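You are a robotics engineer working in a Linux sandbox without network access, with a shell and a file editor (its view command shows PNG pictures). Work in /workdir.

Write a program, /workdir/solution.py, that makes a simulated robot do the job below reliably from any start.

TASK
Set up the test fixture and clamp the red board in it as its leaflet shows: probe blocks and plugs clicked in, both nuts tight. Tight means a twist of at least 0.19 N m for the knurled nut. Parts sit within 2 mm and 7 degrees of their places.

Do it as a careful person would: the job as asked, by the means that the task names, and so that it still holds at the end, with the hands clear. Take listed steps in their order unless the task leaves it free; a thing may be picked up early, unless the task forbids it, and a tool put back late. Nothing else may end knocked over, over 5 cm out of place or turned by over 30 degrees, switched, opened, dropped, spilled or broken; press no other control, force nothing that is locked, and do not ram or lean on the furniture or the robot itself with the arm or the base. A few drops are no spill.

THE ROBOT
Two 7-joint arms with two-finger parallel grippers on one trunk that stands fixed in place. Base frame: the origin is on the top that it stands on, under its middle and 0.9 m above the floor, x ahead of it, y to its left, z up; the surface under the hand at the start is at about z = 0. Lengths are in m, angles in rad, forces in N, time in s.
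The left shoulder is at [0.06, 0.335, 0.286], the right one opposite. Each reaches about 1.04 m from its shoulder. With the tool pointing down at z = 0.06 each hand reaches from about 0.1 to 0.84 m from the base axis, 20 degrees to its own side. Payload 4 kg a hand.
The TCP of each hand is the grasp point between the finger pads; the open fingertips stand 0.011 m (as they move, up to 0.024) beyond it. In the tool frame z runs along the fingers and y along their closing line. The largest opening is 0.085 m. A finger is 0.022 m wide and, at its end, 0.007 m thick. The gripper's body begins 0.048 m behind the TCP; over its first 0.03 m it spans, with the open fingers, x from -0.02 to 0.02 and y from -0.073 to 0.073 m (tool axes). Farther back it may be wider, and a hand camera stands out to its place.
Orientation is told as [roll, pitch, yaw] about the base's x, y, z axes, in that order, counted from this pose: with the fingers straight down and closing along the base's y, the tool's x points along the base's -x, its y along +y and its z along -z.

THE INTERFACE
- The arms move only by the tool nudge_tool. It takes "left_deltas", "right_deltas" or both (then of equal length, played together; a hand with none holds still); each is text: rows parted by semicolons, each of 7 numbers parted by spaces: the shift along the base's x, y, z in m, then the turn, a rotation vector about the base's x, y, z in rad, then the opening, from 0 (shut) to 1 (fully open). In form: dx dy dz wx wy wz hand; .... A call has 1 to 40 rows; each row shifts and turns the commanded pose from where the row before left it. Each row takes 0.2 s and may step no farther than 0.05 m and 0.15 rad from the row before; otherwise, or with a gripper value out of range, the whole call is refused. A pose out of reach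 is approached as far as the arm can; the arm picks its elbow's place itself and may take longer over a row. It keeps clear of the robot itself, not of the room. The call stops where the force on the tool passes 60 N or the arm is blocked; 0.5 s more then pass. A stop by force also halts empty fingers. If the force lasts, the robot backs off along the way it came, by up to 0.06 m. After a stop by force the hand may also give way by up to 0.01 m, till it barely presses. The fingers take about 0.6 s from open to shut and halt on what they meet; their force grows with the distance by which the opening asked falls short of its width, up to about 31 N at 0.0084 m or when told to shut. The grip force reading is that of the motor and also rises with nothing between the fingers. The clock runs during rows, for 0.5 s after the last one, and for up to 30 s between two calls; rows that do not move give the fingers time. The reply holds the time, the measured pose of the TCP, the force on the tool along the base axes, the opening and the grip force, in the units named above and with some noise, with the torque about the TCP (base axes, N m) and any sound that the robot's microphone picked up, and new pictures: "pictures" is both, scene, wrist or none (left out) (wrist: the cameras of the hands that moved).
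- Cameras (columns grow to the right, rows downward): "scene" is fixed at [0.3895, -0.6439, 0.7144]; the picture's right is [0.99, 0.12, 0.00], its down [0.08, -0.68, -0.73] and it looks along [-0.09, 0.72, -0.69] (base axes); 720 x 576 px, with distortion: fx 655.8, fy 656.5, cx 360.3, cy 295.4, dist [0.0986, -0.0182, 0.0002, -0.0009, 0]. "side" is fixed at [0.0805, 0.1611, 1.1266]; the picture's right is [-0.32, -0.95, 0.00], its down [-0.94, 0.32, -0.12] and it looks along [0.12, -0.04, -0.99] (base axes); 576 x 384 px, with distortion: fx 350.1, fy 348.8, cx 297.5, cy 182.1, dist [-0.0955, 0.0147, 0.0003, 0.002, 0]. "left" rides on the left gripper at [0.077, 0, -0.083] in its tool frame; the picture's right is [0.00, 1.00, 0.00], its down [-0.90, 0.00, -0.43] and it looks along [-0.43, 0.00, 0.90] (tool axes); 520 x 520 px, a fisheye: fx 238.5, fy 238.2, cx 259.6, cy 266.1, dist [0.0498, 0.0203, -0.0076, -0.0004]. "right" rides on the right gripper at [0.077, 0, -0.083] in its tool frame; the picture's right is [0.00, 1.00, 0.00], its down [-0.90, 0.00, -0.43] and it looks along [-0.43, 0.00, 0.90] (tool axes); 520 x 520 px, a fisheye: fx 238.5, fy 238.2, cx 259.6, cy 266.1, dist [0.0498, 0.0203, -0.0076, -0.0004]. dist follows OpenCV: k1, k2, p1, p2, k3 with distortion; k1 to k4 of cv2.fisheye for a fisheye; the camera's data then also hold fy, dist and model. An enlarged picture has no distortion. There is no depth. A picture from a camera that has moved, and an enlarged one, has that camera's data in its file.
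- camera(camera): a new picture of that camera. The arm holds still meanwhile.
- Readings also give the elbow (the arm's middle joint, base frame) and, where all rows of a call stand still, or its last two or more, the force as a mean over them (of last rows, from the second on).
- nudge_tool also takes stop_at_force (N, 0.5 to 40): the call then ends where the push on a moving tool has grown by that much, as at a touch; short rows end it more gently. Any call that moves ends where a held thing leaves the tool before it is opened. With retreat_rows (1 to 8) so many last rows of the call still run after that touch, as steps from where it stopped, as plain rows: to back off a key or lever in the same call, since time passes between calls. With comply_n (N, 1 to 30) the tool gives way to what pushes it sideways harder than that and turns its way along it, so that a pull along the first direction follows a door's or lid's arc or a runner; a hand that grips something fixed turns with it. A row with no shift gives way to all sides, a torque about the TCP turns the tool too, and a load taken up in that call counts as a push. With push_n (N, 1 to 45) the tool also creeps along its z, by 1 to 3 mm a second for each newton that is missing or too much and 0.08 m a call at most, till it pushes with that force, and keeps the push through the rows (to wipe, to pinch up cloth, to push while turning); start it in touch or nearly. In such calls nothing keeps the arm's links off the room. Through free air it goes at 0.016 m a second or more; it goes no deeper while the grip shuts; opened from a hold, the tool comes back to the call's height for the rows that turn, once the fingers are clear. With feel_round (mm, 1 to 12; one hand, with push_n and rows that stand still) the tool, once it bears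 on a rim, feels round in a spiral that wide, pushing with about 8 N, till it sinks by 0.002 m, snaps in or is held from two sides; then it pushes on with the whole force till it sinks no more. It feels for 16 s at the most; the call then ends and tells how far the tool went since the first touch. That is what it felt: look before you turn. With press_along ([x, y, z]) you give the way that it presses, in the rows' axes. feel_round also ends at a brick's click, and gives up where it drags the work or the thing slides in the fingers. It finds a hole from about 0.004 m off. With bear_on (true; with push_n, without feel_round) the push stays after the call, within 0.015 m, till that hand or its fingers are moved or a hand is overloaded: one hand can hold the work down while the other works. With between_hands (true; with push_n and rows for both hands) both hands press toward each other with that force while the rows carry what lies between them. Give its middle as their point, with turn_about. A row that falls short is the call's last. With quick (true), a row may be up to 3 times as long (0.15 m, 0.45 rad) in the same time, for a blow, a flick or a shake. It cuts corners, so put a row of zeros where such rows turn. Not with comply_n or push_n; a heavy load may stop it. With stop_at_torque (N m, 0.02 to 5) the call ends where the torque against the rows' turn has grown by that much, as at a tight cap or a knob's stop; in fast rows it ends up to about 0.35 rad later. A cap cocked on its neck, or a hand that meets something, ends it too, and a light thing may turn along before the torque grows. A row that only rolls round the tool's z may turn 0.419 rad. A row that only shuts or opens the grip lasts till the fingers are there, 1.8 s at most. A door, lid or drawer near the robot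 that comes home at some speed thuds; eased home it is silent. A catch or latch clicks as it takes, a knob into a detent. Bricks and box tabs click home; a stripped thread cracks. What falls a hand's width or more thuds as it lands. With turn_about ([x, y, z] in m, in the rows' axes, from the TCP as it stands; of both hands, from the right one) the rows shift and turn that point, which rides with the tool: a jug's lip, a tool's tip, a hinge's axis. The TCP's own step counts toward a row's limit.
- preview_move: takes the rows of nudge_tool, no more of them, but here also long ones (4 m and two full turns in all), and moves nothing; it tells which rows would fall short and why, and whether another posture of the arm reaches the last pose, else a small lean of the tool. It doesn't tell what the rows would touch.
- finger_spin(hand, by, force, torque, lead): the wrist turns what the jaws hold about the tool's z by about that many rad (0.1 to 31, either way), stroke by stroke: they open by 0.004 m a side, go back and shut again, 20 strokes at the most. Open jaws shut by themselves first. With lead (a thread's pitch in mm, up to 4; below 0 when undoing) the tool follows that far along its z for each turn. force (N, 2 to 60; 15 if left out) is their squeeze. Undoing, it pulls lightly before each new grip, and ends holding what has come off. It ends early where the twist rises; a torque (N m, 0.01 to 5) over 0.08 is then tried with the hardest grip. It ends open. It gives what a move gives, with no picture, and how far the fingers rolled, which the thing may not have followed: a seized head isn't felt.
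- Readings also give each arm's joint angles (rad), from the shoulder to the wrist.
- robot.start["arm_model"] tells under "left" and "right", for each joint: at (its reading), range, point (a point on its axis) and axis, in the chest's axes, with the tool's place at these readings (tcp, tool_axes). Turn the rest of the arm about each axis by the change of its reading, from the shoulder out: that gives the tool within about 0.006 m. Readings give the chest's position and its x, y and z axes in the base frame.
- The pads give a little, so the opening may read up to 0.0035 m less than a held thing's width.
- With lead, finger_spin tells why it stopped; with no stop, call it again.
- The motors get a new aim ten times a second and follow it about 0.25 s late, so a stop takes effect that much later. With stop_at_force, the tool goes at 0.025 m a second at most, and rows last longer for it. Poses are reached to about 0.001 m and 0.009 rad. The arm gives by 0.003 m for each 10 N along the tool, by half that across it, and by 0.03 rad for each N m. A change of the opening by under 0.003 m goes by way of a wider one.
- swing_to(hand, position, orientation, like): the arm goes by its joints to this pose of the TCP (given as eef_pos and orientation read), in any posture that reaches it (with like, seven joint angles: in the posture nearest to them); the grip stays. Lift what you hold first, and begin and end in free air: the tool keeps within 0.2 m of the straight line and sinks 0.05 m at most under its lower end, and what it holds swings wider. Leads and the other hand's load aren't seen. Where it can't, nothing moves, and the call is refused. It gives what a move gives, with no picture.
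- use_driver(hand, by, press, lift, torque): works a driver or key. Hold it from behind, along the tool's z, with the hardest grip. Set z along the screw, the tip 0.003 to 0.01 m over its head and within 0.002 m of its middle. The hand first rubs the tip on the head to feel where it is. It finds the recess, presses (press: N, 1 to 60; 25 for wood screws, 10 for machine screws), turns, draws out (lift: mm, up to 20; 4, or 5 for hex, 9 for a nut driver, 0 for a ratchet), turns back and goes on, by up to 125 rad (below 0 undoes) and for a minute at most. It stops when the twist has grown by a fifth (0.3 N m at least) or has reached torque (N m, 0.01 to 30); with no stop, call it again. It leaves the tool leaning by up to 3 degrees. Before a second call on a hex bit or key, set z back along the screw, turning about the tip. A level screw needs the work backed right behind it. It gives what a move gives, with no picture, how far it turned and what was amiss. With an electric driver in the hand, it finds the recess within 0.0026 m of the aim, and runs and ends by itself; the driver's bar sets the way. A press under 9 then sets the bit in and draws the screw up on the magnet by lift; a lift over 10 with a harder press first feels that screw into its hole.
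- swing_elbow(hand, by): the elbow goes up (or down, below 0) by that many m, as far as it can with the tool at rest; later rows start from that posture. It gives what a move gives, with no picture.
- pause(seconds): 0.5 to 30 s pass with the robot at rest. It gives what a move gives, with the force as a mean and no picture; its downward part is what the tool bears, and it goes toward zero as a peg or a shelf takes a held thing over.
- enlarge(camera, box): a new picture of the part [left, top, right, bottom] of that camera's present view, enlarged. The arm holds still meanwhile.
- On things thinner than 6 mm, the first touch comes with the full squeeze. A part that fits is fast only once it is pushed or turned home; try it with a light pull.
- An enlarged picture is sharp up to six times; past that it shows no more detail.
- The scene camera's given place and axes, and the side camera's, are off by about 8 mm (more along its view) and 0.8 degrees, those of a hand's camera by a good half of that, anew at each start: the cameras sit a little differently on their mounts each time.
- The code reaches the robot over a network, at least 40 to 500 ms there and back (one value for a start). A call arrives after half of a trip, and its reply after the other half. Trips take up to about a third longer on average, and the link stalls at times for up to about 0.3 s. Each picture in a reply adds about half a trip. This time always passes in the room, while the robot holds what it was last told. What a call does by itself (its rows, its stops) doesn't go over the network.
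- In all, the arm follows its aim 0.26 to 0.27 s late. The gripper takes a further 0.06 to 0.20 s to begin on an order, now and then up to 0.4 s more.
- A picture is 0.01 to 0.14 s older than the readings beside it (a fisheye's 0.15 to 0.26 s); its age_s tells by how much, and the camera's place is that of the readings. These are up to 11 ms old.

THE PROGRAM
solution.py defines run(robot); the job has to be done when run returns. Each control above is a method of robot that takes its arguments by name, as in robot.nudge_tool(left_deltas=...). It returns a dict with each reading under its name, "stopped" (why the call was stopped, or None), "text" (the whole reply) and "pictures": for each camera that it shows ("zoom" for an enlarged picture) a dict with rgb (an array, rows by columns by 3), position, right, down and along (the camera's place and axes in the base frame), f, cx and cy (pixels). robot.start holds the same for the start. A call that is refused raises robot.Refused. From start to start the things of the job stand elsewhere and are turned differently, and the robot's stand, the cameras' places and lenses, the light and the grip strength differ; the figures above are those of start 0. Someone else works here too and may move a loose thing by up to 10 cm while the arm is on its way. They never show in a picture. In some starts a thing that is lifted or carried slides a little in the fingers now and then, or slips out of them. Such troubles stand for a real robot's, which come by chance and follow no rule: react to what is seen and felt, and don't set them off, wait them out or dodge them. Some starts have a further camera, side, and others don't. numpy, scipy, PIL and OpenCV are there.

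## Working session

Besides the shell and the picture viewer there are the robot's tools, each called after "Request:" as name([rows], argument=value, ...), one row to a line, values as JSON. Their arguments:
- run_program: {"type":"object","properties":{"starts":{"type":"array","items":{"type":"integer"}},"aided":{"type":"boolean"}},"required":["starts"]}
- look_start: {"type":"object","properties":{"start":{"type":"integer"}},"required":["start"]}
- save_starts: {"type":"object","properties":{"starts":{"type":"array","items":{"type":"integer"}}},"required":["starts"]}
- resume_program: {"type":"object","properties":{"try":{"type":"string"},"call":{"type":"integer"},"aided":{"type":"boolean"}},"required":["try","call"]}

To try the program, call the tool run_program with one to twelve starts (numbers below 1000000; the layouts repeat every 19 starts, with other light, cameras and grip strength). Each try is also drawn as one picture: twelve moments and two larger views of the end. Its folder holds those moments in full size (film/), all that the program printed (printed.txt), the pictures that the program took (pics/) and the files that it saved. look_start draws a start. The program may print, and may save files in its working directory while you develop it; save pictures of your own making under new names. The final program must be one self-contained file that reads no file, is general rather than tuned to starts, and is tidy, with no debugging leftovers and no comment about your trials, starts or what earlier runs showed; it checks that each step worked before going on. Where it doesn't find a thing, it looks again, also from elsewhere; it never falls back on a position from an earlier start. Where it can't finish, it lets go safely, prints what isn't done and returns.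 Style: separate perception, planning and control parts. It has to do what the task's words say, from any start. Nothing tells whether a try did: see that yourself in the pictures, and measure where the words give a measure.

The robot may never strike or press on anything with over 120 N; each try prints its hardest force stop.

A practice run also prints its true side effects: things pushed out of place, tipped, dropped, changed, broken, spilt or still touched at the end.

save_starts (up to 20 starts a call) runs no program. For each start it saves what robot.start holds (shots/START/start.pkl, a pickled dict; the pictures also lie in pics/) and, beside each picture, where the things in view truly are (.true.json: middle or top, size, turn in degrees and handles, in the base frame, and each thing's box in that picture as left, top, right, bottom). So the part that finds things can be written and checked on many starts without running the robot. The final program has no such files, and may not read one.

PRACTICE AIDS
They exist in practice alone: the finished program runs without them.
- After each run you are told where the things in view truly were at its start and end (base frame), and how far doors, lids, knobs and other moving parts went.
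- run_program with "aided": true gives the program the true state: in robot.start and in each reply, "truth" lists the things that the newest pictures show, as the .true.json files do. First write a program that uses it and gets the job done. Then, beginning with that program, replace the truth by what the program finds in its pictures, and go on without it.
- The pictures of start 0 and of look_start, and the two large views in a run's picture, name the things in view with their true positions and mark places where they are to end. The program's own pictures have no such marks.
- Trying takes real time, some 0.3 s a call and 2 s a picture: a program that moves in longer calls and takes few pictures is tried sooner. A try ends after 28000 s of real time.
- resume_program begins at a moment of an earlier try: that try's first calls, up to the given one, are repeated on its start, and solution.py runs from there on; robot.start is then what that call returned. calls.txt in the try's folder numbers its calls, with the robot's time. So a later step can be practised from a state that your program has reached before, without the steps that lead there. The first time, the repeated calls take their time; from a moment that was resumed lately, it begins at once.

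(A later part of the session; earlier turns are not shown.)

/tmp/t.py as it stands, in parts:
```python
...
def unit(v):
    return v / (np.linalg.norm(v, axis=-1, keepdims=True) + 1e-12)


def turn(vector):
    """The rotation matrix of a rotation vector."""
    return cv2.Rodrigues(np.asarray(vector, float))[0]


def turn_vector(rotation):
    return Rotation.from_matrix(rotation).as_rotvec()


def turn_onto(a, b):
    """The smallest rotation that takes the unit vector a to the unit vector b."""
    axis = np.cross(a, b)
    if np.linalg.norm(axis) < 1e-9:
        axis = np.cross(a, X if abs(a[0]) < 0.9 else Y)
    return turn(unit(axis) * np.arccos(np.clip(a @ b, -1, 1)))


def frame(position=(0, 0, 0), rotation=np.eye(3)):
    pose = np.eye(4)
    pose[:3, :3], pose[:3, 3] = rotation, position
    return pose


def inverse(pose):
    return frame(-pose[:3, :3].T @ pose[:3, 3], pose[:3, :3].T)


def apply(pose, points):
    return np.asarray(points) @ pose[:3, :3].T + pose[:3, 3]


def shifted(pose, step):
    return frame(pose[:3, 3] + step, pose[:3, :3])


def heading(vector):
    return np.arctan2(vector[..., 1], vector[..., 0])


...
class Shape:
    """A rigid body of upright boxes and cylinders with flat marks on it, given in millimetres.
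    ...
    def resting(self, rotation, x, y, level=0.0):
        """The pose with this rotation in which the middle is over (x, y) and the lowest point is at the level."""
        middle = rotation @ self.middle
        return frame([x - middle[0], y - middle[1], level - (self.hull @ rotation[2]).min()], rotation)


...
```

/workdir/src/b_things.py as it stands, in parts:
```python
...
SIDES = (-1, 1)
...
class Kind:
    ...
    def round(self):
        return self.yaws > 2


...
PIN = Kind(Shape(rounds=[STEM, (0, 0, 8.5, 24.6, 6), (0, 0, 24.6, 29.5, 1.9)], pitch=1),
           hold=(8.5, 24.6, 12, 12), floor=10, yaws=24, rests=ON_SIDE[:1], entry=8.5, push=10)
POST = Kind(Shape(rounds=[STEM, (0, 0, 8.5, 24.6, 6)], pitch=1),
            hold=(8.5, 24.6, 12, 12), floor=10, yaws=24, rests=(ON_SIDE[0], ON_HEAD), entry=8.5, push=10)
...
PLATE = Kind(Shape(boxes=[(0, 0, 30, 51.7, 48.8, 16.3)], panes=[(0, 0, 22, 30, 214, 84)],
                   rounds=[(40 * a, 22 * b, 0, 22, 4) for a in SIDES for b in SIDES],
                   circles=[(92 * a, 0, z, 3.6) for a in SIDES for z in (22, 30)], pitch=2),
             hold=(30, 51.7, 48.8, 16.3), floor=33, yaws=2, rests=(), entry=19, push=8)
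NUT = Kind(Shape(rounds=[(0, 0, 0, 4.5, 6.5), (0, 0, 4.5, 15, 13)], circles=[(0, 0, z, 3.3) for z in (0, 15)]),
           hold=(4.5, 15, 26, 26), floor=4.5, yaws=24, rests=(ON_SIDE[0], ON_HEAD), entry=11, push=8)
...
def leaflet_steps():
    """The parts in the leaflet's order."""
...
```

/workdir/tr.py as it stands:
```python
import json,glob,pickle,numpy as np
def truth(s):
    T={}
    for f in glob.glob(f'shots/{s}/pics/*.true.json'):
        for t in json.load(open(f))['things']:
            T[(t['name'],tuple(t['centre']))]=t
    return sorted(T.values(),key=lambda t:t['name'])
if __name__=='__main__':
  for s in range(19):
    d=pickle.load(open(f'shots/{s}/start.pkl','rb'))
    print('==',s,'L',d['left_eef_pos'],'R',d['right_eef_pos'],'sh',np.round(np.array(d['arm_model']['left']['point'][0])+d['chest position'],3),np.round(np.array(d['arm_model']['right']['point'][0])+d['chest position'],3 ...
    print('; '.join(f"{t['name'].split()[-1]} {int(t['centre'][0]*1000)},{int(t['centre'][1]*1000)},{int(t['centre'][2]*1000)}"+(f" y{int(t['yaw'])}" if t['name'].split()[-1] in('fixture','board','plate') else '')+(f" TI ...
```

```bash
cd /workdir; cat > src/e_plan.py <<'E'


# ======================================================================================================================
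# Planning: the arm's reach, room for the hand, grips and routes
# ======================================================================================================================

UPPER_ARM, FOREARM, HAND = 0.4208, 0.3143, 0.3095
FULL_OPENING, HALF_PAD, PAD_LENGTH = 0.085, 0.011, 0.036
PLAY_TO_TAKE, PLAY_TO_LEAVE = 9 * MM, 5 * MM
HOVER = 0.06
ROW_SHIFT, ROW_TURN = 0.04, 0.13
TOOL_DOWN = np.diag([1.0, -1.0, -1.0])
MAST = Shape(rounds=[(0, 0, 0, 110, 72), (-30, 0, 0, 800, 45)], pitch=50)
ARM_BASE = Shape(rounds=[(0, 0, 0, 220, 48), (0, 0, 220, 340, 62)], pitch=50)
LINKS = [Shape(rounds=[(0, 0, -50, length / MM + 50, 55)], pitch=50) for length in (UPPER_ARM, FOREARM, HAND)]
HAND_BULK = Shape(rounds=[(0, 0, -170, 25, 105)], pitch=50)


def fingertip(width):
    """How far the fingertips stand beyond the TCP at this opening."""
    return np.sqrt(0.0575 ** 2 - (width / 2 - 0.0055) ** 2) - 0.033


def fingers(width):
    """The pieces of the gripper that stand in its own camera's view, in the tool's frame."""
    half, tip = width / 2 / MM, fingertip(width) / MM
    return Shape(boxes=[(0, 0, -100, -48, 42, 150)]
                 + [(0, a * (half + 6.5), tip - 43, tip, 22.5, 13.5) for a in SIDES]
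                 + [(0, a * (half + 16), -70, tip - 37, 40, 40) for a in SIDES], pitch=50)


def hand_balls(width, held=None):
    """Balls that fill the hand and what it holds, in the tool's frame: rows of x, y, z, radius and the wanted margin."""
    half, tip = width / 2 / MM, fingertip(width) / MM
    balls = [(0, 0, -68, 22, 12), (-38, 0, -97, 19, 15), (52, 0, -100, 19, 15), (83, 0, -97, 22, 15)]
    balls += [(0, 0, z, 40, 18) for z in (-125, -165, -205)] + [(0, 0, z, 53, 20) for z in (-260, -310)]
    for a in SIDES:
        balls += [(x, a * (half + 3.5), tip - back, 3.5, 2) for x in (-7.5, 0, 7.5) for back in (3.5, 10)]
        balls += [(x, a * (half + 6.5), tip - back, 6.5, 3) for x in (-5, 5) for back in (12, 20, 28, 36)]
        balls += [(x, a * (half + 18), tip - 50, 13, 5) for x in (-4, 4)]
        balls += [(0, a * (half / 2 + 35), -52, 18, 10), (0, a * 48, -77, 21, 12), (60, a * 26, -150, 23, 15)]
    balls = np.array(balls) * MM
    if held is None:
        return balls
    shape, in_hand = held
    points = apply(in_hand, shape.points[::max(1, len(shape.points) // 40)])
    return np.vstack([balls, np.c_[points, np.tile([0, 0.015], (len(points), 1))]])


def carried(poses, points):
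    """The points of the tool's frame at each of the poses."""
    return points @ poses[:, :3, :3].transpose(0, 2, 1) + poses[:, None, :3, 3]


def room(solids, centres, radii, margins):
    """The least clearance of each set of balls from the bench and the solids, as a share of the wanted margin."""
    clearance = centres[..., 2] - radii
    for shape, pose in solids:
        near = np.linalg.norm(centres - apply(pose, shape.middle), axis=-1) < shape.reach + radii + margins
        if near.any():
            distance = shape.distance(apply(inverse(pose), centres[near])) - np.broadcast_to(radii, near.shape)[near]
            clearance[near] = np.minimum(clearance[near], distance)
    return (clearance / margins).min(-1)


class Arm:
    """An arm with its elbow up.  Its state is its wrist's pan, radius and height, and the tool's lean (two) and spin."""

    # The hard and the comfortable range of the upper arm's lift, the elbow's bend and the wrist's twist, bend and roll.
    LIMITS = np.array([(0.04, 0.25, 1.6, 2.0), (0.22, 0.55, 2.3, 2.48), (-2.0, -1.3, 1.3, 2.0), (0.12, 0.4, 1.75, 1.98),
                       (-2.9, -2.5, 2.5, 2.9)]).T

    def __init__(self, shoulder):
        self.shoulder = shoulder

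    def joints(self, poses):
        """The pan, and the five angles that LIMITS lists, for each of the poses."""
        wrist = poses[:, :3, 3] - HAND * poses[:, :3, 2] - self.shoulder
        pan = heading(wrist)
        bend = np.arccos(np.clip(((wrist ** 2).sum(1) - UPPER_ARM ** 2 - FOREARM ** 2) / (2 * UPPER_ARM * FOREARM), -1, 1))
        lift = (np.arctan2(np.hypot(wrist[:, 0], wrist[:, 1]), wrist[:, 2])
                - np.arctan2(FOREARM * np.sin(bend), UPPER_ARM + FOREARM * np.cos(bend)))
        tool = Rotation.from_euler("ZY", np.c_[pan, lift + bend]).inv().as_matrix() @ poses[:, :3, :3]
        return pan, np.c_[lift, bend, heading(tool[:, :, 2]), np.arccos(np.clip(tool[:, 2, 2], -1, 1)),
                          np.arctan2(-tool[:, 2, 1], tool[:, 2, 0])]

    def strain(self, poses):
        """How far the joints leave their comfortable range: 1 is the hard limit."""
        angles = self.joints(poses)[1]
        lowest, low, high, highest = self.LIMITS
        return np.maximum((low - angles) / (low - lowest), (angles - high) / (highest - high)).clip(0).max(1)

    def elbows(self, poses):
        pan, angles = self.joints(poses)
        lift = angles[:, 0]
        return self.shoulder + UPPER_ARM * np.c_[np.sin(lift) * np.cos(pan), np.sin(lift) * np.sin(pan), np.cos(lift)]

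    def solids(self, pose):
        """This arm as an obstacle to the other one."""
        points = [self.shoulder, self.elbows(pose[None])[0], apply(pose, -HAND * Z), pose[:3, 3]]
        return [(HAND_BULK, pose)] + [(link, frame(a, turn_onto(Z, unit(b - a))))
                                      for link, a, b in zip(LINKS, points, points[1:])]

    def room(self, poses, balls, solids):
        elbows, wrists = self.elbows(poses)[:, None], carried(poses, -HAND * Z[None])
        shares = np.array([0.25, 0.5, 0.75])[:, None]
        links = np.hstack([elbows + shares * 0.7 * (self.shoulder - elbows), elbows, elbows + shares * (wrists - elbows)])
        sizes = np.vstack([balls[:, 3:], np.tile([0.055, 0.04], (links.shape[1], 1))])
        return room(solids, np.hstack([carried(poses, balls[:, :3]), links]), *sizes.T)

    def cost(self, poses, balls, solids):
        """The cost of standing at each of the poses: infinite where the arm cannot or the hand has no room."""
        strain = self.strain(poses)
        cost = np.where(strain < 1, strain ** 2, np.inf)
        if (strain < 1).any():
            free = self.room(poses[strain < 1], balls, solids)
            cost[strain < 1] += np.where(free > 0.15, 2 * (1 - free).clip(0) ** 2, np.inf)
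        return cost

    def state(self, pose):
        wrist = apply(pose, -HAND * Z) - self.shoulder
        rotation = turn(-heading(wrist) * Z) @ pose[:3, :3]
        lean = turn_onto(-Z, rotation[:, 2])
        return np.r_[heading(wrist), np.hypot(*wrist[:2]), wrist[2], turn_vector(lean)[:2], heading(lean.T @ rotation[:, 0])]

    def poses(self, states):
        pan, radius, height, lean_x, lean_y, spin = states.T
        poses = np.tile(np.eye(4), (len(states), 1, 1))
        poses[:, :3, :3] = (Rotation.from_rotvec(np.outer(pan, Z)) * Rotation.from_rotvec(np.c_[lean_x, lean_y, 0 * pan])
                            * Rotation.from_rotvec(np.outer(spin, Z))).as_matrix() @ TOOL_DOWN
        poses[:, :3, 3] = self.shoulder + np.c_[radius * np.cos(pan), radius * np.sin(pan), height] + HAND * poses[:, :3, 2]
        return poses

    def path(self, stops):
        """Poses one row apart through the states.  The upper arm leans no less on the way than at its ends."""
        stops = np.array(stops)
        states = np.vstack([np.linspace(a, b, 25) for a, b in zip(stops, stops[1:])])
        lift = min(self.LIMITS[1, 0], *self.joints(self.poses(stops[[0, -1]]))[1][:, 0])
        farthest = max(0.715, *np.hypot(*stops[[0, -1], 1:3].T))
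        rise = states[:, 2] - UPPER_ARM * np.cos(lift)
        states[:, 1] = np.clip(states[:, 1], UPPER_ARM * np.sin(lift) + np.sqrt((FOREARM ** 2 - rise ** 2).clip(0)),
                               np.sqrt(farthest ** 2 - states[:, 2] ** 2))
        poses = self.poses(states)
        shifts = np.linalg.norm(np.diff(poses[:, :3, 3], axis=0), axis=1)
        turns = Rotation.from_matrix(poses[1:, :3, :3] @ poses[:-1, :3, :3].transpose(0, 2, 1)).magnitude()
        rows = np.r_[0, np.cumsum(np.maximum(shifts / ROW_SHIFT, turns / ROW_TURN) + 1e-9)]
        marks = np.linspace(0, rows[-1], int(rows[-1]) + 2)[1:]
        return self.poses(np.array([np.interp(marks, rows, column) for column in states.T]).T)

    def route(self, start, goal, balls, solids):
        """The cheapest way up, across and down from the start to the goal, or None."""
        best, least = None, np.inf
        tight = min(1, *self.room(np.array([start, goal]), balls, solids))
        for height, detour in itertools.product((0, 0.1, 0.135, 0.17, 0.21, 0.27, 0.34), (False, True)):
            up, down = (self.state(shifted(pose, Z * max(0, height - pose[2, 3]))) for pose in (start, goal))
            across = [np.r_[up[0], 0.42, up[2:]], np.r_[down[0], 0.42, down[2:]]] if detour else []
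            poses = self.path([self.state(start), up, *across, down, self.state(goal)])
            between = (poses + np.vstack([start[None], poses[:-1]])) / 2
            free = self.room(np.vstack([poses, between]), balls, solids)
            cost = 0.03 * len(poses) + 3 * ((1 - free).clip(0) ** 2).sum() + (self.strain(poses) ** 2).mean()
            if free.min() >= min(0.1, tight) - 0.05 and cost < least:
                best, least = poses, cost
        return best


def equals(kind, pose):
    """The poses in which a part of this kind lies as it does in the given one."""
    return np.array([pose @ frame(rotation=turn(Z * 2 * np.pi * k / kind.yaws)) for k in range(kind.yaws)])


@dataclass
class Grip:
    """The tool's pose in the part's frame, the width between the pads, and how poor the grip is."""
    tool: np.ndarray
    width: float
    cost: float


def pad_place(kind, across, back, span, floors):
    """Where the fingertips cover most of the part's hold and stay above the floors, which are (up, level) pairs.

    Returns the middle of the fingertips' edge and the share of the hold that the pads cover.
    """
    foot, top = np.array(kind.hold[:2]) * MM
    sideways = unit(across - across[2] * Z + 1e-9 * back)
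    hold = np.array([u * sideways + z * Z for u in np.linspace(-span / 2, span / 2, 7) for z in np.linspace(foot, top, 9)])
    offsets = np.array([0.0]) if kind is NUT and back[2] > 0.99 else np.arange(-5, 6) * 2 * MM
    tips = hold.mean(0) + np.outer(offsets, across)
    depths = [(tips @ up - HALF_PAD * abs(across @ up) - level) / (back @ up) for up, level in floors]
    tips -= np.outer(np.min(depths, axis=0), back)
    away = hold - tips[:, None]
    shares = (np.clip((HALF_PAD - np.abs(away @ across)) / (3 * MM), 0, 1) * np.clip(away @ back / (3 * MM), 0, 1)).mean(1)
    best = np.argmax(shares - 4 * np.abs(offsets))
    return tips[best], shares[best]


def grips(kind, pose, goal):
    """The grips by which a part can be taken from its pose and set down as in the goal."""
    length, width = np.array(kind.hold[2:]) * MM
    ups = pose[2, :3], goal[2, :3]
    floors = [(up, kind.floor * MM if up[2] > 0.9 else (kind.shape.hull @ up).min() + 1.2 * MM) for up in ups]
    if kind.round:
        first = heading(ups[0]) + np.pi / 2
        closings = [(turn(Z * (first + k * np.pi / 12)) @ X, width, 0, 0) for k in range(24)]
    else:
        closings = [(a * Y, width, length, 0) for a in SIDES] + [(a * X, length, width, 0.25) for a in SIDES if kind is not PLATE]
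    for closing, thickness, span, cost in closings:
        if abs(closing @ ups[0]) > (0.45 if abs(ups[0][2]) > 0.8 else 0.2) or abs(closing @ ups[1]) > 0.2:
            continue
        for lean in np.radians(np.arange(-180, 180, 9)):
            back = turn(closing * lean) @ Z
            leans = np.arccos(np.clip([back @ up for up in ups], -1, 1))
            if leans.max() < 1.12:
                across = np.cross(back, closing)
                tip, share = pad_place(kind, across, back, span, floors)
                if share > 0.1:
                    tool = frame(tip + fingertip(thickness) * back, np.array([across, closing, -back]).T)
                    yield Grip(tool, thickness, cost + 0.6 * leans[0] ** 2 + 1.2 * leans[1] ** 2 + 1.5 * (1 - share) ** 2)


@dataclass
class Transfer:
    """How an arm takes a part from where it lies to a goal."""
    grip: Grip
    pick: np.ndarray
    goal: np.ndarray
    cost: float


def stop_cost(arm, poses, width, rise, solids):
    """The cost of coming down from the height rise to each of the poses, with the fingers opened to this width."""
    above = poses.copy()
    above[:, 2, 3] += rise
    strain = arm.strain(above)
    return arm.cost(poses, hand_balls(width), solids) + np.where(strain < 1, 0.5 * strain ** 2, np.inf)


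def plan_transfer(arm, kind, pose, goals, solids, straight=False):
    """The cheapest transfer of a part from its pose to one of the goals, which differ by yaw and place only.

    With straight, the tool has to be in line with the part's axis.  Returns None where there is none.
    """
    choices = [g for g in grips(kind, pose, goals[0]) if not straight or g.tool[2, 2] < -0.999]
    picks = np.array([pose @ grip.tool for grip in choices])
    costs = np.array([grip.cost for grip in choices])
    for width in {grip.width for grip in choices}:
        same = np.array([grip.width == width for grip in choices])
        costs[same] += stop_cost(arm, picks[same], width + PLAY_TO_TAKE, HOVER, solids)
    best = None
    for k in np.argsort(costs):
        if costs[k] >= (best.cost if best else np.inf):
            break
        places = goals @ choices[k].tool
        totals = costs[k] + stop_cost(arm, places, choices[k].width + PLAY_TO_LEAVE, HOVER, solids)
        totals += 0.03 * np.abs(arm.joints(places)[1][:, 4] - arm.joints(picks[[k]])[1][0, 4])
        if totals.min() < (best.cost if best else np.inf):
            best = Transfer(choices[k], picks[k], goals[totals.argmin()], totals.min())
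    return best
E
cat > dev/lib.py <<'E'
"""loads the src files into one namespace (development only)"""
import glob,sys
sys.path[:0]=['/workdir/dev','/workdir']
for _f in sorted(glob.glob('/workdir/src/*.py')): exec(compile(open(_f).read(),_f,'exec'))
E
cat > dev/plan_test.py <<'E'
from lib import *
import time,pickle
from tr import truth
KN={'plug':PLUG,'nut':NUT,'pin':PIN,'plate':PLATE,'block':BLOCK,'board':BOARD,'sleeve':SLEEVE,'post':POST}
def tpose(t,shape):
    R=turn(Z*np.radians(t['yaw']))
    if t['tilt']>45: R=R@turn(X*np.pi/2)
    return frame(np.array(t['centre'])-R@shape.middle,R)
LEAF=Shape(boxes=[(0,150,-6,0,421,300)],pitch=50)
arms={'left':Arm(np.array([.06,.33,.2858])),'right':Arm(np.array([.06,-.33,.2858]))}
for s in map(int,sys.argv[1:]):
    T=truth(s); F=[t for t in T if 'fixture' in t['name']][0]; Fp=frame([*F['centre'][:2],0],turn(Z*np.radians(F['yaw'])))
    parts=leaflet_steps()
    for p in parts:
        c=[t for t in T if KN.get(t['name'].split()[-1]) is p.kind]
        if c: T.remove(c[0]); p.pose=tpose(c[0],p.kind.shape)
    lx,ly=(0.577,0.098) if s not in(10,18) else (0.55,0.42)
    leaf=frame([max(lx,Fp[0,3]+0.2),Fp[1,3]-0.03,0],turn(Z*-np.pi/2)@turn(X*np.pi/3))
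    line=[]
    t0=time.time()
    for p in parts:
        if p.pose is None: continue
        sol=[(FIXTURE,Fp),(MAST,np.eye(4)),(LEAF,leaf)]+[(ARM_BASE,frame([.06,y,0])) for y in(-.33,.33)]+[(q.kind.shape,q.pose) for q in parts if q is not p and q.pose is not None]
        goals=equals(p.kind,Fp@frame(np.array(p.seat)*MM))
        r={h:plan_transfer(a,p.kind,p.pose,goals,sol,p.kind is NUT) for h,a in arms.items()}
        r={h:v for h,v in r.items() if v}
        if r:
            h=min(r,key=lambda h:r[h].cost); v=r[h]
            line.append(f"{p.name.split()[-1]}:{h[0]}{v.cost:.1f}/{np.degrees(np.arccos(-v.grip.tool[2,2])):.0f}"+('w' if v.grip.width>0.0262 else ''))
        else: line.append(f"{p.name.split()[-1]}:NONE{np.round(p.pose[:2,3],2)}")
        p.pose=goals[0]
    print(s,' '.join(line),f'{time.time()-t0:.1f}s')
E
python3 dev/plan_test.py $(seq 0 18)
```

```text
0 block:l0.4/0w block:r0.5/0w block:r0.4/0w block:r1.0/18w pin:r0.3/18 pin:l0.2/9 post:l0.2/9 post:r0.2/9 board:l0.5/0 sleeve:r0.0/0 sleeve:l0.0/0 plate:l0.7/0 nut:l0.1/0 nut:l0.1/0 plug:l1.6/18 9.0s
1 block:l0.4/0w block:l0.4/0w block:l2.8/36 block:l0.5/0w pin:r0.3/18 pin:l0.2/9 post:l0.5/27 post:l0.3/18 board:r0.5/0 sleeve:r0.0/0 sleeve:l0.0/0 plate:r0.7/0 nut:l0.6/0 nut:r0.1/0 plug:r0.5/0w 9.2s
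2 block:l0.4/0w block:r0.6/9w block:l0.4/0w block:r0.6/9w pin:l0.1/9 pin:l0.1/9 post:r0.8/36 post:r0.2/9 board:r0.6/0 sleeve:r0.1/9 sleeve:l0.1/0 plate:r0.7/0 nut:l0.1/0 nut:r0.1/0 plug:l0.5/0w 10.4s
3 block:l0.9/9 block:l0.7/9w block:l0.6/9w block:l0.4/0w pin:r0.2/9 pin:l0.2/9 post:l0.4/18 post:l0.2/9 board:r0.5/0 sleeve:l0.3/18 sleeve:r0.1/9 plate:r0.7/0 nut:NONE[0.23 0.48] nut:l0.1/0 plug:l0.6/9w 8.7s
4 block:l1.4/27w block:l0.4/0w block:r0.4/0w block:r0.6/9w pin:l0.2/9 pin:l0.2/9 post:r0.1/9 post:r0.2/9 board:l0.5/0 sleeve:l0.1/9 sleeve:l0.0/0 plate:l0.7/0 nut:l0.1/0 nut:r0.1/0 plug:l0.5/0w 8.3s
5 block:l0.4/0w block:r0.8/9 block:r0.4/0w block:l0.4/0w pin:r0.2/9 pin:r0.2/9 post:l0.2/9 post:l0.2/9 board:r0.5/0 sleeve:r0.1/9 sleeve:l0.0/0 plate:r0.7/0 nut:l0.2/0 nut:r0.1/0 plug:r0.6/9w 7.2s
6 block:r0.4/0w block:l0.4/0w block:r0.4/0w block:l0.4/0w pin:l0.1/9 pin:NONE[0.49 0.42] post:r0.5/27 post:l0.2/9 board:r0.5/0 sleeve:r0.1/9 sleeve:r0.1/9 plate:r0.7/0 nut:r0.1/0 nut:l0.1/0 plug:l0.8/9w 6.5s
7 block:l0.4/0w block:l0.4/0w block:l0.4/0w block:r0.6/9w pin:l0.2/9 pin:r0.6/27 post:r0.1/9 post:l0.1/9 board:r0.6/0 sleeve:l0.0/0 sleeve:l0.1/9 plate:r0.7/0 nut:NONE[0.15 0.37] nut:NONE[0.12 0.28] plug:r0.4/0w 8.3s
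8 block:l0.4/0w block:l2.5/45w block:l0.4/0w block:r0.7/9w pin:l0.1/9 pin:l0.1/9 post:r0.5/27 post:l0.2/9 board:r0.5/0 sleeve:l0.1/9 sleeve:l0.0/0 plate:l0.7/0 nut:r0.1/0 nut:l0.1/0 plug:r0.5/0w 6.3s
9 block:r0.9/9 block:r1.3/18 block:r0.4/0w block:l0.5/0w pin:r0.2/9 pin:l0.3/9 post:r0.2/9 post:NONE[0.41 0.27] board:l0.6/0 sleeve:r0.0/0 sleeve:r0.0/0 plate:l0.7/0 nut:r0.1/0 nut:r0.1/0 plug:l0.5/0w 4.9s
10 block:l0.4/0w block:l0.5/0w block:l1.6/27w block:l0.6/9w pin:l0.3/9 pin:l0.2/9 post:l0.3/18 post:l0.2/9 board:l1.4/27 sleeve:l0.0/0 sleeve:l0.2/18 plate:l0.8/0 nut:l0.1/0 nut:l0.2/0 plug:r4.1/27 7.2s
11 block:l0.4/0w block:l0.4/0w block:r1.1/18 block:r0.4/0w pin:r0.1/9 pin:r0.2/9 post:r0.2/9 post:r0.1/9 board:l0.5/0 sleeve:l0.0/0 sleeve:r0.0/0 plate:l0.7/0 nut:r0.1/0 nut:r0.1/0 plug:l0.6/9w 8.5s
12 block:r0.5/0w block:l0.4/0w block:r0.4/0w block:r0.4/0w pin:l0.1/9 pin:r0.2/9 post:l0.1/9 post:l0.1/9 board:l0.6/0 sleeve:r0.1/0 sleeve:r0.0/0 plate:l0.7/0 nut:r0.1/0 nut:l0.1/0 plug:r0.5/0w 9.2s
13 block:l0.4/0w block:l0.4/0w block:r0.4/0w block:l0.6/0w pin:l0.2/9 pin:r0.2/9 post:r0.3/18 post:r0.1/9 board:r0.5/0 sleeve:l0.0/0 sleeve:r0.1/0 plate:r0.7/0 nut:NONE[0.17 0.52] nut:NONE[0.21 0.42] plug:l0.6/9w 7.5s
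14 block:l0.4/0w block:r1.0/18 block:r0.5/0w block:r0.6/9w pin:r0.2/9 pin:r0.4/18 post:l0.7/27 post:l0.1/9 board:r0.5/0 sleeve:r0.1/9 sleeve:l0.0/0 plate:l0.7/0 nut:NONE[0.22 0.48] nut:l0.1/0 plug:r0.4/0w 8.3s
15 block:r0.6/9w block:r0.4/0w block:r0.4/0w block:l0.5/0w pin:r0.2/9 pin:l0.1/9 post:l0.2/9 post:r0.2/9 board:r0.5/0 sleeve:l0.0/0 sleeve:l0.0/0 plate:l0.7/0 nut:NONE[0.18 0.38] nut:NONE[0.26 0.42] plug:l2.0/18w 9.8s
16 block:r0.7/9w block:l1.7/36w block:r0.4/0w block:l0.7/9w pin:l0.1/9 pin:l0.4/18 post:r0.2/9 post:l0.2/9 board:l0.7/9 sleeve:r0.1/9 sleeve:l0.2/18 plate:r0.7/0 nut:NONE[0.2  0.43] nut:NONE[0.36 0.4 ] plug:l0.4/0w 9.3s
17 block:r1.0/18 block:r0.4/0w block:l0.7/9w block:l0.4/0w pin:r0.5/27 pin:l0.2/9 post:r0.1/9 post:l0.1/9 board:l0.5/0 sleeve:r0.5/27 sleeve:r0.1/9 plate:r0.7/0 nut:l0.1/0 nut:l0.1/0 plug:r0.5/0w 9.0s
18 block:l0.6/9w block:l0.6/9w block:l0.8/9w block:l0.9/18w pin:l0.6/9 pin:l0.2/9 post:l0.2/9 post:r0.2/9 board:l3.8/45 sleeve:l0.1/0 sleeve:l0.2/18 plate:l1.1/18 nut:l0.1/0 nut:NONE[0.28 0.78] plug:l1.2/18w 9.5s
```

```bash
cd /workdir; python3 - <<'E'
import re
s=open('src/e_plan.py').read()
s=s.replace("for back in (3.5, 10)]","for back in (3.5, 10)]").replace("tip - back, 3.5, 2) for x","tip - back, 3.5, 1.5) for x")
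s=s.replace("HOVER = 0.06\n","HOVER, STANDOFF = 0.05, 0.012\n")
s=s.replace('''    """The tool's pose in the part's frame, the width between the pads, and how poor the grip is."""
    tool: np.ndarray
    width: float
    cost: float
''','''    """The tool's pose in the part's frame, the width between the pads, and how poor the grip is.

    short is how far above its seat the part has to be let go, because the fingers reach so far down on it.
    """
    tool: np.ndarray
    width: float
    cost: float
    short: float
''')
s=s.replace('''def grips(kind, pose, goal):
    """The grips by which a part can be taken from its pose and set down as in the goal."""
    length, width = np.array(kind.hold[2:]) * MM
    ups = pose[2, :3], goal[2, :3]
    floors = [(up, kind.floor * MM if up[2] > 0.9 else (kind.shape.hull @ up).min() + 1.2 * MM) for up in ups]
''','''def grips(kind, pose, goal, seating):
    """The grips by which a part can be taken from its pose and be seated, or else be laid down, as in the goal."""
    length, width = np.array(kind.hold[2:]) * MM
    ups = pose[2, :3], goal[2, :3]
    short = 4 * MM if seating and kind in (PIN, POST) and ups[0][2] < 0.7 else 0
    floors = [(up, (kind.shape.hull @ up).min() + 1.2 * MM) for up in ups]
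    if seating or ups[0][2] > 0.7:
        floors.append((Z, kind.floor * MM - short))
''')
s=s.replace('''np.linspace(-span / 2, span / 2, 7)''','''np.linspace(-span / 2, span / 2, 7)''')
s=s.replace('''closings = [(a * Y, width, length, 0) for a in SIDES] + [(a * X, length, width, 0.25) for a in SIDES if kind is not PLATE]''','''closings = [(a * Y, width, min(length, 16 * MM), 0) for a in SIDES]
        closings += [(a * X, length, min(width, 16 * MM), 0.3) for a in SIDES if kind is not PLATE]''')
s=s.replace('''                if share > 0.1:
                    tool = frame(tip + fingertip(thickness) * back, np.array([across, closing, -back]).T)
                    yield Grip(tool, thickness, cost + 0.6 * leans[0] ** 2 + 1.2 * leans[1] ** 2 + 1.5 * (1 - share) ** 2)
''','''                if share > 0.2:
                    tool = frame(tip + fingertip(thickness) * back, np.array([across, closing, -back]).T)
                    flaws = 0.6 * leans[0] ** 2 + 1.2 * leans[1] ** 2 + 2 * (1 - share) ** 2
                    yield Grip(tool, thickness, cost + flaws, short)
''')
a=s.index('def plan_transfer')
s=s[:a]+'''def plan_transfer(arm, kind, pose, goals, solids, seating):
    """The cheapest transfer of a part from its pose to one of the goals, which differ by yaw and place only, or None.

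    A nut is seated with the tool in line with it, so that the wrist can turn it.
    """
    in_line = seating and kind is NUT
    choices = [grip for grip in grips(kind, pose, goals[0], seating) if not in_line or grip.tool[2, 2] < -0.999]
    picks = np.array([pose @ grip.tool for grip in choices])
    costs = np.array([grip.cost for grip in choices])
    for width in {grip.width for grip in choices}:
        same = np.array([grip.width == width for grip in choices])
        costs[same] += stop_cost(arm, picks[same], width + PLAY_TO_TAKE, HOVER, solids)
    best, rise = None, max(0.025, kind.entry * MM + STANDOFF)
    for k in np.argsort(costs):
        if costs[k] >= (best.cost if best else np.inf):
            break
        grip = choices[k]
        places = goals @ shifted(grip.tool, grip.short * Z)
        totals = costs[k] + stop_cost(arm, places, grip.width + PLAY_TO_LEAVE, rise, solids)
        totals += 0.03 * np.abs(arm.joints(places)[1][:, 4] - arm.joints(picks[[k]])[1][0, 4])
        if totals.min() < (best.cost if best else np.inf):
            best = Transfer(grip, picks[k], goals[totals.argmin()], totals.min())
    return best


def viewpoints(arm, camera, target, distance, solids):
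    """Tool poses whose camera looks straight at the target from this distance, and their costs."""
    leans = [0 * Z] + [size * turn(Z * k * np.pi / 4) @ X for size in (0.3, 0.6, 0.85) for k in range(8)]
    poses, costs = [], []
    for lean, k in itertools.product(leans, range(12)):
        rotation = turn(lean) @ turn(Z * k * np.pi / 6) @ TOOL_DOWN
        sight = rotation @ camera[:3, 2]
        if sight[2] < -0.6:
            poses.append(frame(target - distance * sight - rotation @ camera[:3, 3], rotation))
            costs.append(0.5 * lean @ lean)
    poses = np.array(poses)
    costs = costs + arm.cost(poses, hand_balls(FULL_OPENING), solids)
    return poses[np.isfinite(costs)], costs[np.isfinite(costs)]
'''
open('src/e_plan.py','w').write(s)
s=open('src/b_things.py').read()
s=s.replace("floor=10, yaws=24","floor=10.3, yaws=24")
open('src/b_things.py','w').write(s)
s=open('dev/plan_test.py').read()
s=s.replace("sol,p.kind is NUT)","sol,True)")
open('dev/plan_test.py','w').write(s)
E
python3 dev/plan_test.py 0 1 6 9 10 18
```

```text
0 block:l0.2/0 block:r0.2/0 block:r0.2/0 block:r1.2/18w pin:r0.3/18 pin:l0.1/0 post:l0.1/0 post:r0.2/0 board:l0.2/0 sleeve:r0.1/0 sleeve:l0.1/0 plate:l0.1/0 nut:l0.1/0 nut:l0.1/0 plug:l1.3/18 10.1s
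1 block:l0.2/0 block:l0.2/0 block:l3.1/36 block:l0.3/0 pin:r0.3/18 pin:l0.1/0 post:l0.6/27 post:l0.4/18 board:r0.2/0 sleeve:r0.1/0 sleeve:l0.1/0 plate:r0.1/0 nut:l0.5/0 nut:r0.1/0 plug:r0.6/0w 9.0s
6 block:r0.2/0 block:l0.2/0 block:r0.2/0 block:l0.2/0 pin:l0.1/0 pin:NONE[0.49 0.42] post:r0.6/27 post:r0.1/0 board:r0.3/0 sleeve:r0.1/9 sleeve:r0.1/9 plate:r0.1/0 nut:r0.1/0 nut:l0.1/0 plug:l0.9/9w 8.5s
9 block:r0.7/9 block:r1.1/18 block:r0.2/0 block:l0.3/0 pin:r0.1/0 pin:l0.3/9 post:r0.2/9 post:NONE[0.41 0.27] board:l0.3/0 sleeve:r0.1/0 sleeve:r0.1/0 plate:l0.1/0 nut:r0.1/0 nut:r0.1/0 plug:l0.7/0w 8.7s
10 block:l0.2/0 block:l0.3/0 block:l1.9/27w block:l0.5/9 pin:l0.4/9 pin:l0.1/0 post:l0.4/18 post:l0.2/9 board:l1.4/27 sleeve:l0.1/0 sleeve:l0.3/18 plate:l0.2/0 nut:l0.1/0 nut:l0.1/0 plug:r4.3/27 9.7s
18 block:l0.5/9 block:l0.8/9w block:l0.8/18 block:l1.1/18w pin:l0.7/9 pin:l0.3/9 post:l0.1/0 post:r0.2/9 board:NONE[0.07 0.48] sleeve:l0.1/0 sleeve:l0.3/18 plate:l0.4/9 nut:l0.1/0 nut:NONE[0.28 0.78] plug:l1.5/18w 9.4s
```

```bash
cd /workdir; cat > dev/t2.py <<'E'
from lib import *
np.set_printoptions(precision=2,suppress=True,linewidth=150)
arms={'left':Arm(np.array([.06,.33,.2858])),'right':Arm(np.array([.06,-.33,.2858]))}
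for kind,pose in ((POST,POST.shape.resting(turn(X*np.pi/2),.4,.25)),(BOARD,BOARD.shape.resting(turn(Z*np.radians(173)),.068,.477))):
    ups=pose[2,:3]
    for g in grips(kind,pose,np.eye(4),True):
        P=(pose@g.tool)[None]
        print(np.degrees(np.arccos(-g.tool[2,2])).round(),g.tool[:3,1],round(g.cost,2),arms['left'].joints(P)[1][0],arms['left'].strain(P),arms['left'].room(P,hand_balls(g.width+.009),[]))
E
python3 dev/t2.py
```

```text
27.0 [-1.  0.  0.] 1.8 [1.16 1.58 0.65 1.41 0.27] [0.] [-1.99]
36.0 [-1.  0.  0.] 2.09 [1.05 1.68 0.63 1.26 0.29] [0.] [-0.51]
45.0 [-1.  0.  0.] 2.18 [0.94 1.79 0.62 1.1  0.33] [0.] [0.96]
54.0 [-1.  0.  0.] 2.33 [0.84 1.89 0.6  0.94 0.39] [0.] [1.84]
63.0 [-1.  0.  0.] 2.6 [0.76 1.98 0.56 0.77 0.49] [0.] [1.73]
63.0 [ 1. -0.  0.] 2.6 [ 0.76  1.98  0.56  0.77 -2.65] [0.39] [1.73]
54.0 [ 1. -0.  0.] 2.33 [ 0.84  1.89  0.6   0.94 -2.75] [0.62] [1.84]
45.0 [ 1. -0.  0.] 2.18 [ 0.94  1.79  0.62  1.1  -2.81] [0.77] [1.99]
36.0 [ 1. -0.  0.] 2.09 [ 1.05  1.68  0.63  1.26 -2.85] [0.87] [1.81]
27.0 [ 1. -0.  0.] 1.8 [ 1.16  1.58  0.65  1.41 -2.88] [0.94] [0.89]
63.0 [-0. -1. -0.] 2.99 [ 1.1   2.18 -0.5   0.98  0.07] [0.] [-1.81]
54.0 [-0. -1. -0.] 2.54 [ 0.98  2.3  -0.55  0.83  0.09] [0.] [-0.33]
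45.0 [-0. -1. -0.] 2.09 [ 0.86  2.4  -0.63  0.68  0.1 ] [0.58] [1.12]
36.0 [-0. -1. -0.] 1.65 [ 0.75  2.51 -0.76  0.53  0.15] [1.19] [2.52]
27.0 [-0. -1. -0.] 1.21 [ 0.66  2.62 -0.98  0.38  0.25] [1.76] [3.8]
18.0 [-0. -1. -0.] 0.79 [ 0.59  2.71 -1.45  0.25  0.54] [2.29] [3.62]
9.0 [-0. -1. -0.] 0.47 [ 0.55  2.79 -2.33  0.2   1.17] [2.7] [3.37]
0.0 [-0. -1. -0.] 0.22 [0.56 2.83 3.14 0.24 1.64] [2.92] [3.03]
9.0 [-0. -1. -0.] 0.47 [0.56 2.81 2.46 0.24 1.96] [2.83] [3.37]
18.0 [-0. -1. -0.] 0.79 [0.6  2.75 1.73 0.27 2.4 ] [2.5] [3.62]
27.0 [-0. -1. -0.] 1.21 [0.67 2.66 1.19 0.36 2.73] [2.02] [3.8]
36.0 [-0. -1. -0.] 1.65 [0.77 2.56 0.9  0.5  2.89] [1.47] [3.73]
45.0 [-0. -1. -0.] 2.09 [0.87 2.46 0.73 0.64 2.97] [1.16] [3.45]
54.0 [-0. -1. -0.] 2.54 [0.99 2.35 0.62 0.78 3.  ] [1.25] [2.3]
63.0 [-0. -1. -0.] 2.99 [1.11 2.23 0.55 0.92 3.02] [1.31] [1.07]
63.0 [0. 1. 0.] 2.99 [ 1.11  2.23  0.55  0.92 -0.12] [0.] [-1.81]
54.0 [0. 1. 0.] 2.54 [ 0.99  2.35  0.62  0.78 -0.14] [0.28] [-0.33]
45.0 [0. 1. 0.] 2.09 [ 0.87  2.46  0.73  0.64 -0.18] [0.88] [1.12]
36.0 [0. 1. 0.] 1.65 [ 0.77  2.56  0.9   0.5  -0.25] [1.47] [2.52]
27.0 [0. 1. 0.] 1.21 [ 0.67  2.66  1.19  0.36 -0.41] [2.02] [3.8]
18.0 [0. 1. 0.] 0.79 [ 0.6   2.75  1.73  0.27 -0.74] [2.5] [3.62]
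9.0 [0. 1. 0.] 0.47 [ 0.56  2.81  2.46  0.24 -1.19] [2.83] [3.37]
0.0 [0. 1. 0.] 0.22 [ 0.56  2.83  3.14  0.24 -1.5 ] [2.92] [3.03]
9.0 [0. 1. 0.] 0.47 [ 0.55  2.79 -2.33  0.2  -1.97] [2.7] [3.37]
18.0 [0. 1. 0.] 0.79 [ 0.59  2.71 -1.45  0.25 -2.6 ] [2.29] [3.62]
27.0 [0. 1. 0.] 1.21 [ 0.66  2.62 -0.98  0.38 -2.89] [1.76] [3.8]
36.0 [0. 1. 0.] 1.65 [ 0.75  2.51 -0.76  0.53 -2.99] [1.23] [3.73]
45.0 [0. 1. 0.] 2.09 [ 0.86  2.4  -0.63  0.68 -3.04] [1.34] [3.45]
54.0 [0. 1. 0.] 2.54 [ 0.98  2.3  -0.55  0.83 -3.05] [1.39] [2.3]
63.0 [0. 1. 0.] 2.99 [ 1.1   2.18 -0.5   0.98 -3.07] [1.42] [1.07]
63.0 [-1. -0. -0.] 3.29 [1.11 1.85 0.02 1.28 0.  ] [0.] [-1.82]
54.0 [-1. -0. -0.] 2.84 [0.99 1.98 0.02 1.12 0.  ] [0.] [-0.34]
45.0 [-1. -0. -0.] 2.39 [0.87 2.1  0.02 0.96 0.01] [0.] [1.11]
36.0 [-1. -0. -0.] 1.95 [0.76 2.23 0.02 0.78 0.01] [0.] [2.5]
27.0 [-1. -0. -0.] 1.51 [0.66 2.37 0.03 0.59 0.01] [0.36] [3.81]
18.0 [-1. -0. -0.] 1.09 [0.58 2.51 0.03 0.37 0.01] [1.15] [3.78]
9.0 [-1. -0. -0.] 0.77 [ 0.53  2.66  0.07  0.11 -0.02] [1.97] [3.52]
0.0 [-1. -0. -0.] 0.52 [ 0.56  2.83  3.14  0.24 -3.07] [2.93] [3.19]
9.0 [-1. -0. -0.] 0.77 [ 0.97  3.1  -3.12  1.09 -3.05] [4.45] [3.52]
18.0 [-1. -0. -0.] 1.09 [ 0.88  3.14 -3.07  1.19 -2.96] [4.68] [3.78]
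27.0 [-1. -0. -0.] 1.51 [ 0.46  3.14 -2.25  0.62 -2.29] [4.68] [3.87]
36.0 [-1. -0. -0.] 1.95 [ 1.69  3.14 -2.99  1.08 -0.25] [4.68] [3.79]
45.0 [-1. -0. -0.] 2.39 [ 2.01  3.14 -3.05  1.23 -0.12] [4.68] [1.33]
54.0 [-1. -0. -0.] 2.84 [ 1.6   2.9  -2.97  0.43 -0.21] [3.36] [2.28]
63.0 [-1. -0. -0.] 3.29 [ 1.52  2.72 -1.59  0.06 -1.59] [2.35] [1.06]
63.0 [1. 0. 0.] 3.29 [ 1.52  2.72 -1.59  0.06  1.56] [2.35] [-1.82]
54.0 [1. 0. 0.] 2.84 [ 1.6   2.9  -2.97  0.43  2.93] [3.36] [-0.34]
45.0 [1. 0. 0.] 2.39 [ 2.01  3.14 -3.05  1.23  3.02] [4.68] [1.11]
36.0 [1. 0. 0.] 1.95 [ 1.69  3.14 -2.99  1.08  2.89] [4.68] [2.5]
27.0 [1. 0. 0.] 1.51 [ 0.46  3.14 -2.25  0.62  0.85] [4.68] [3.81]
18.0 [1. 0. 0.] 1.09 [ 0.88  3.14 -3.07  1.19  0.18] [4.68] [3.78]
9.0 [1. 0. 0.] 0.77 [ 0.97  3.1  -3.12  1.09  0.09] [4.45] [3.52]
0.0 [1. 0. 0.] 0.52 [0.56 2.83 3.14 0.24 0.07] [2.93] [3.19]
9.0 [1. 0. 0.] 0.77 [0.53 2.66 0.07 0.11 3.12] [1.97] [3.52]
18.0 [1. 0. 0.] 1.09 [ 0.58  2.51  0.03  0.37 -3.14] [1.59] [3.78]
27.0 [1. 0. 0.] 1.51 [ 0.66  2.37  0.03  0.59 -3.13] [1.59] [3.87]
36.0 [1. 0. 0.] 1.95 [ 0.76  2.23  0.02  0.78 -3.14] [1.59] [3.79]
45.0 [1. 0. 0.] 2.39 [ 0.87  2.1   0.02  0.96 -3.14] [1.59] [3.43]
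54.0 [1. 0. 0.] 2.84 [ 0.99  1.98  0.02  1.12 -3.14] [1.59] [2.28]
63.0 [1. 0. 0.] 3.29 [ 1.11  1.85  0.02  1.28 -3.14] [1.59] [1.06]
```

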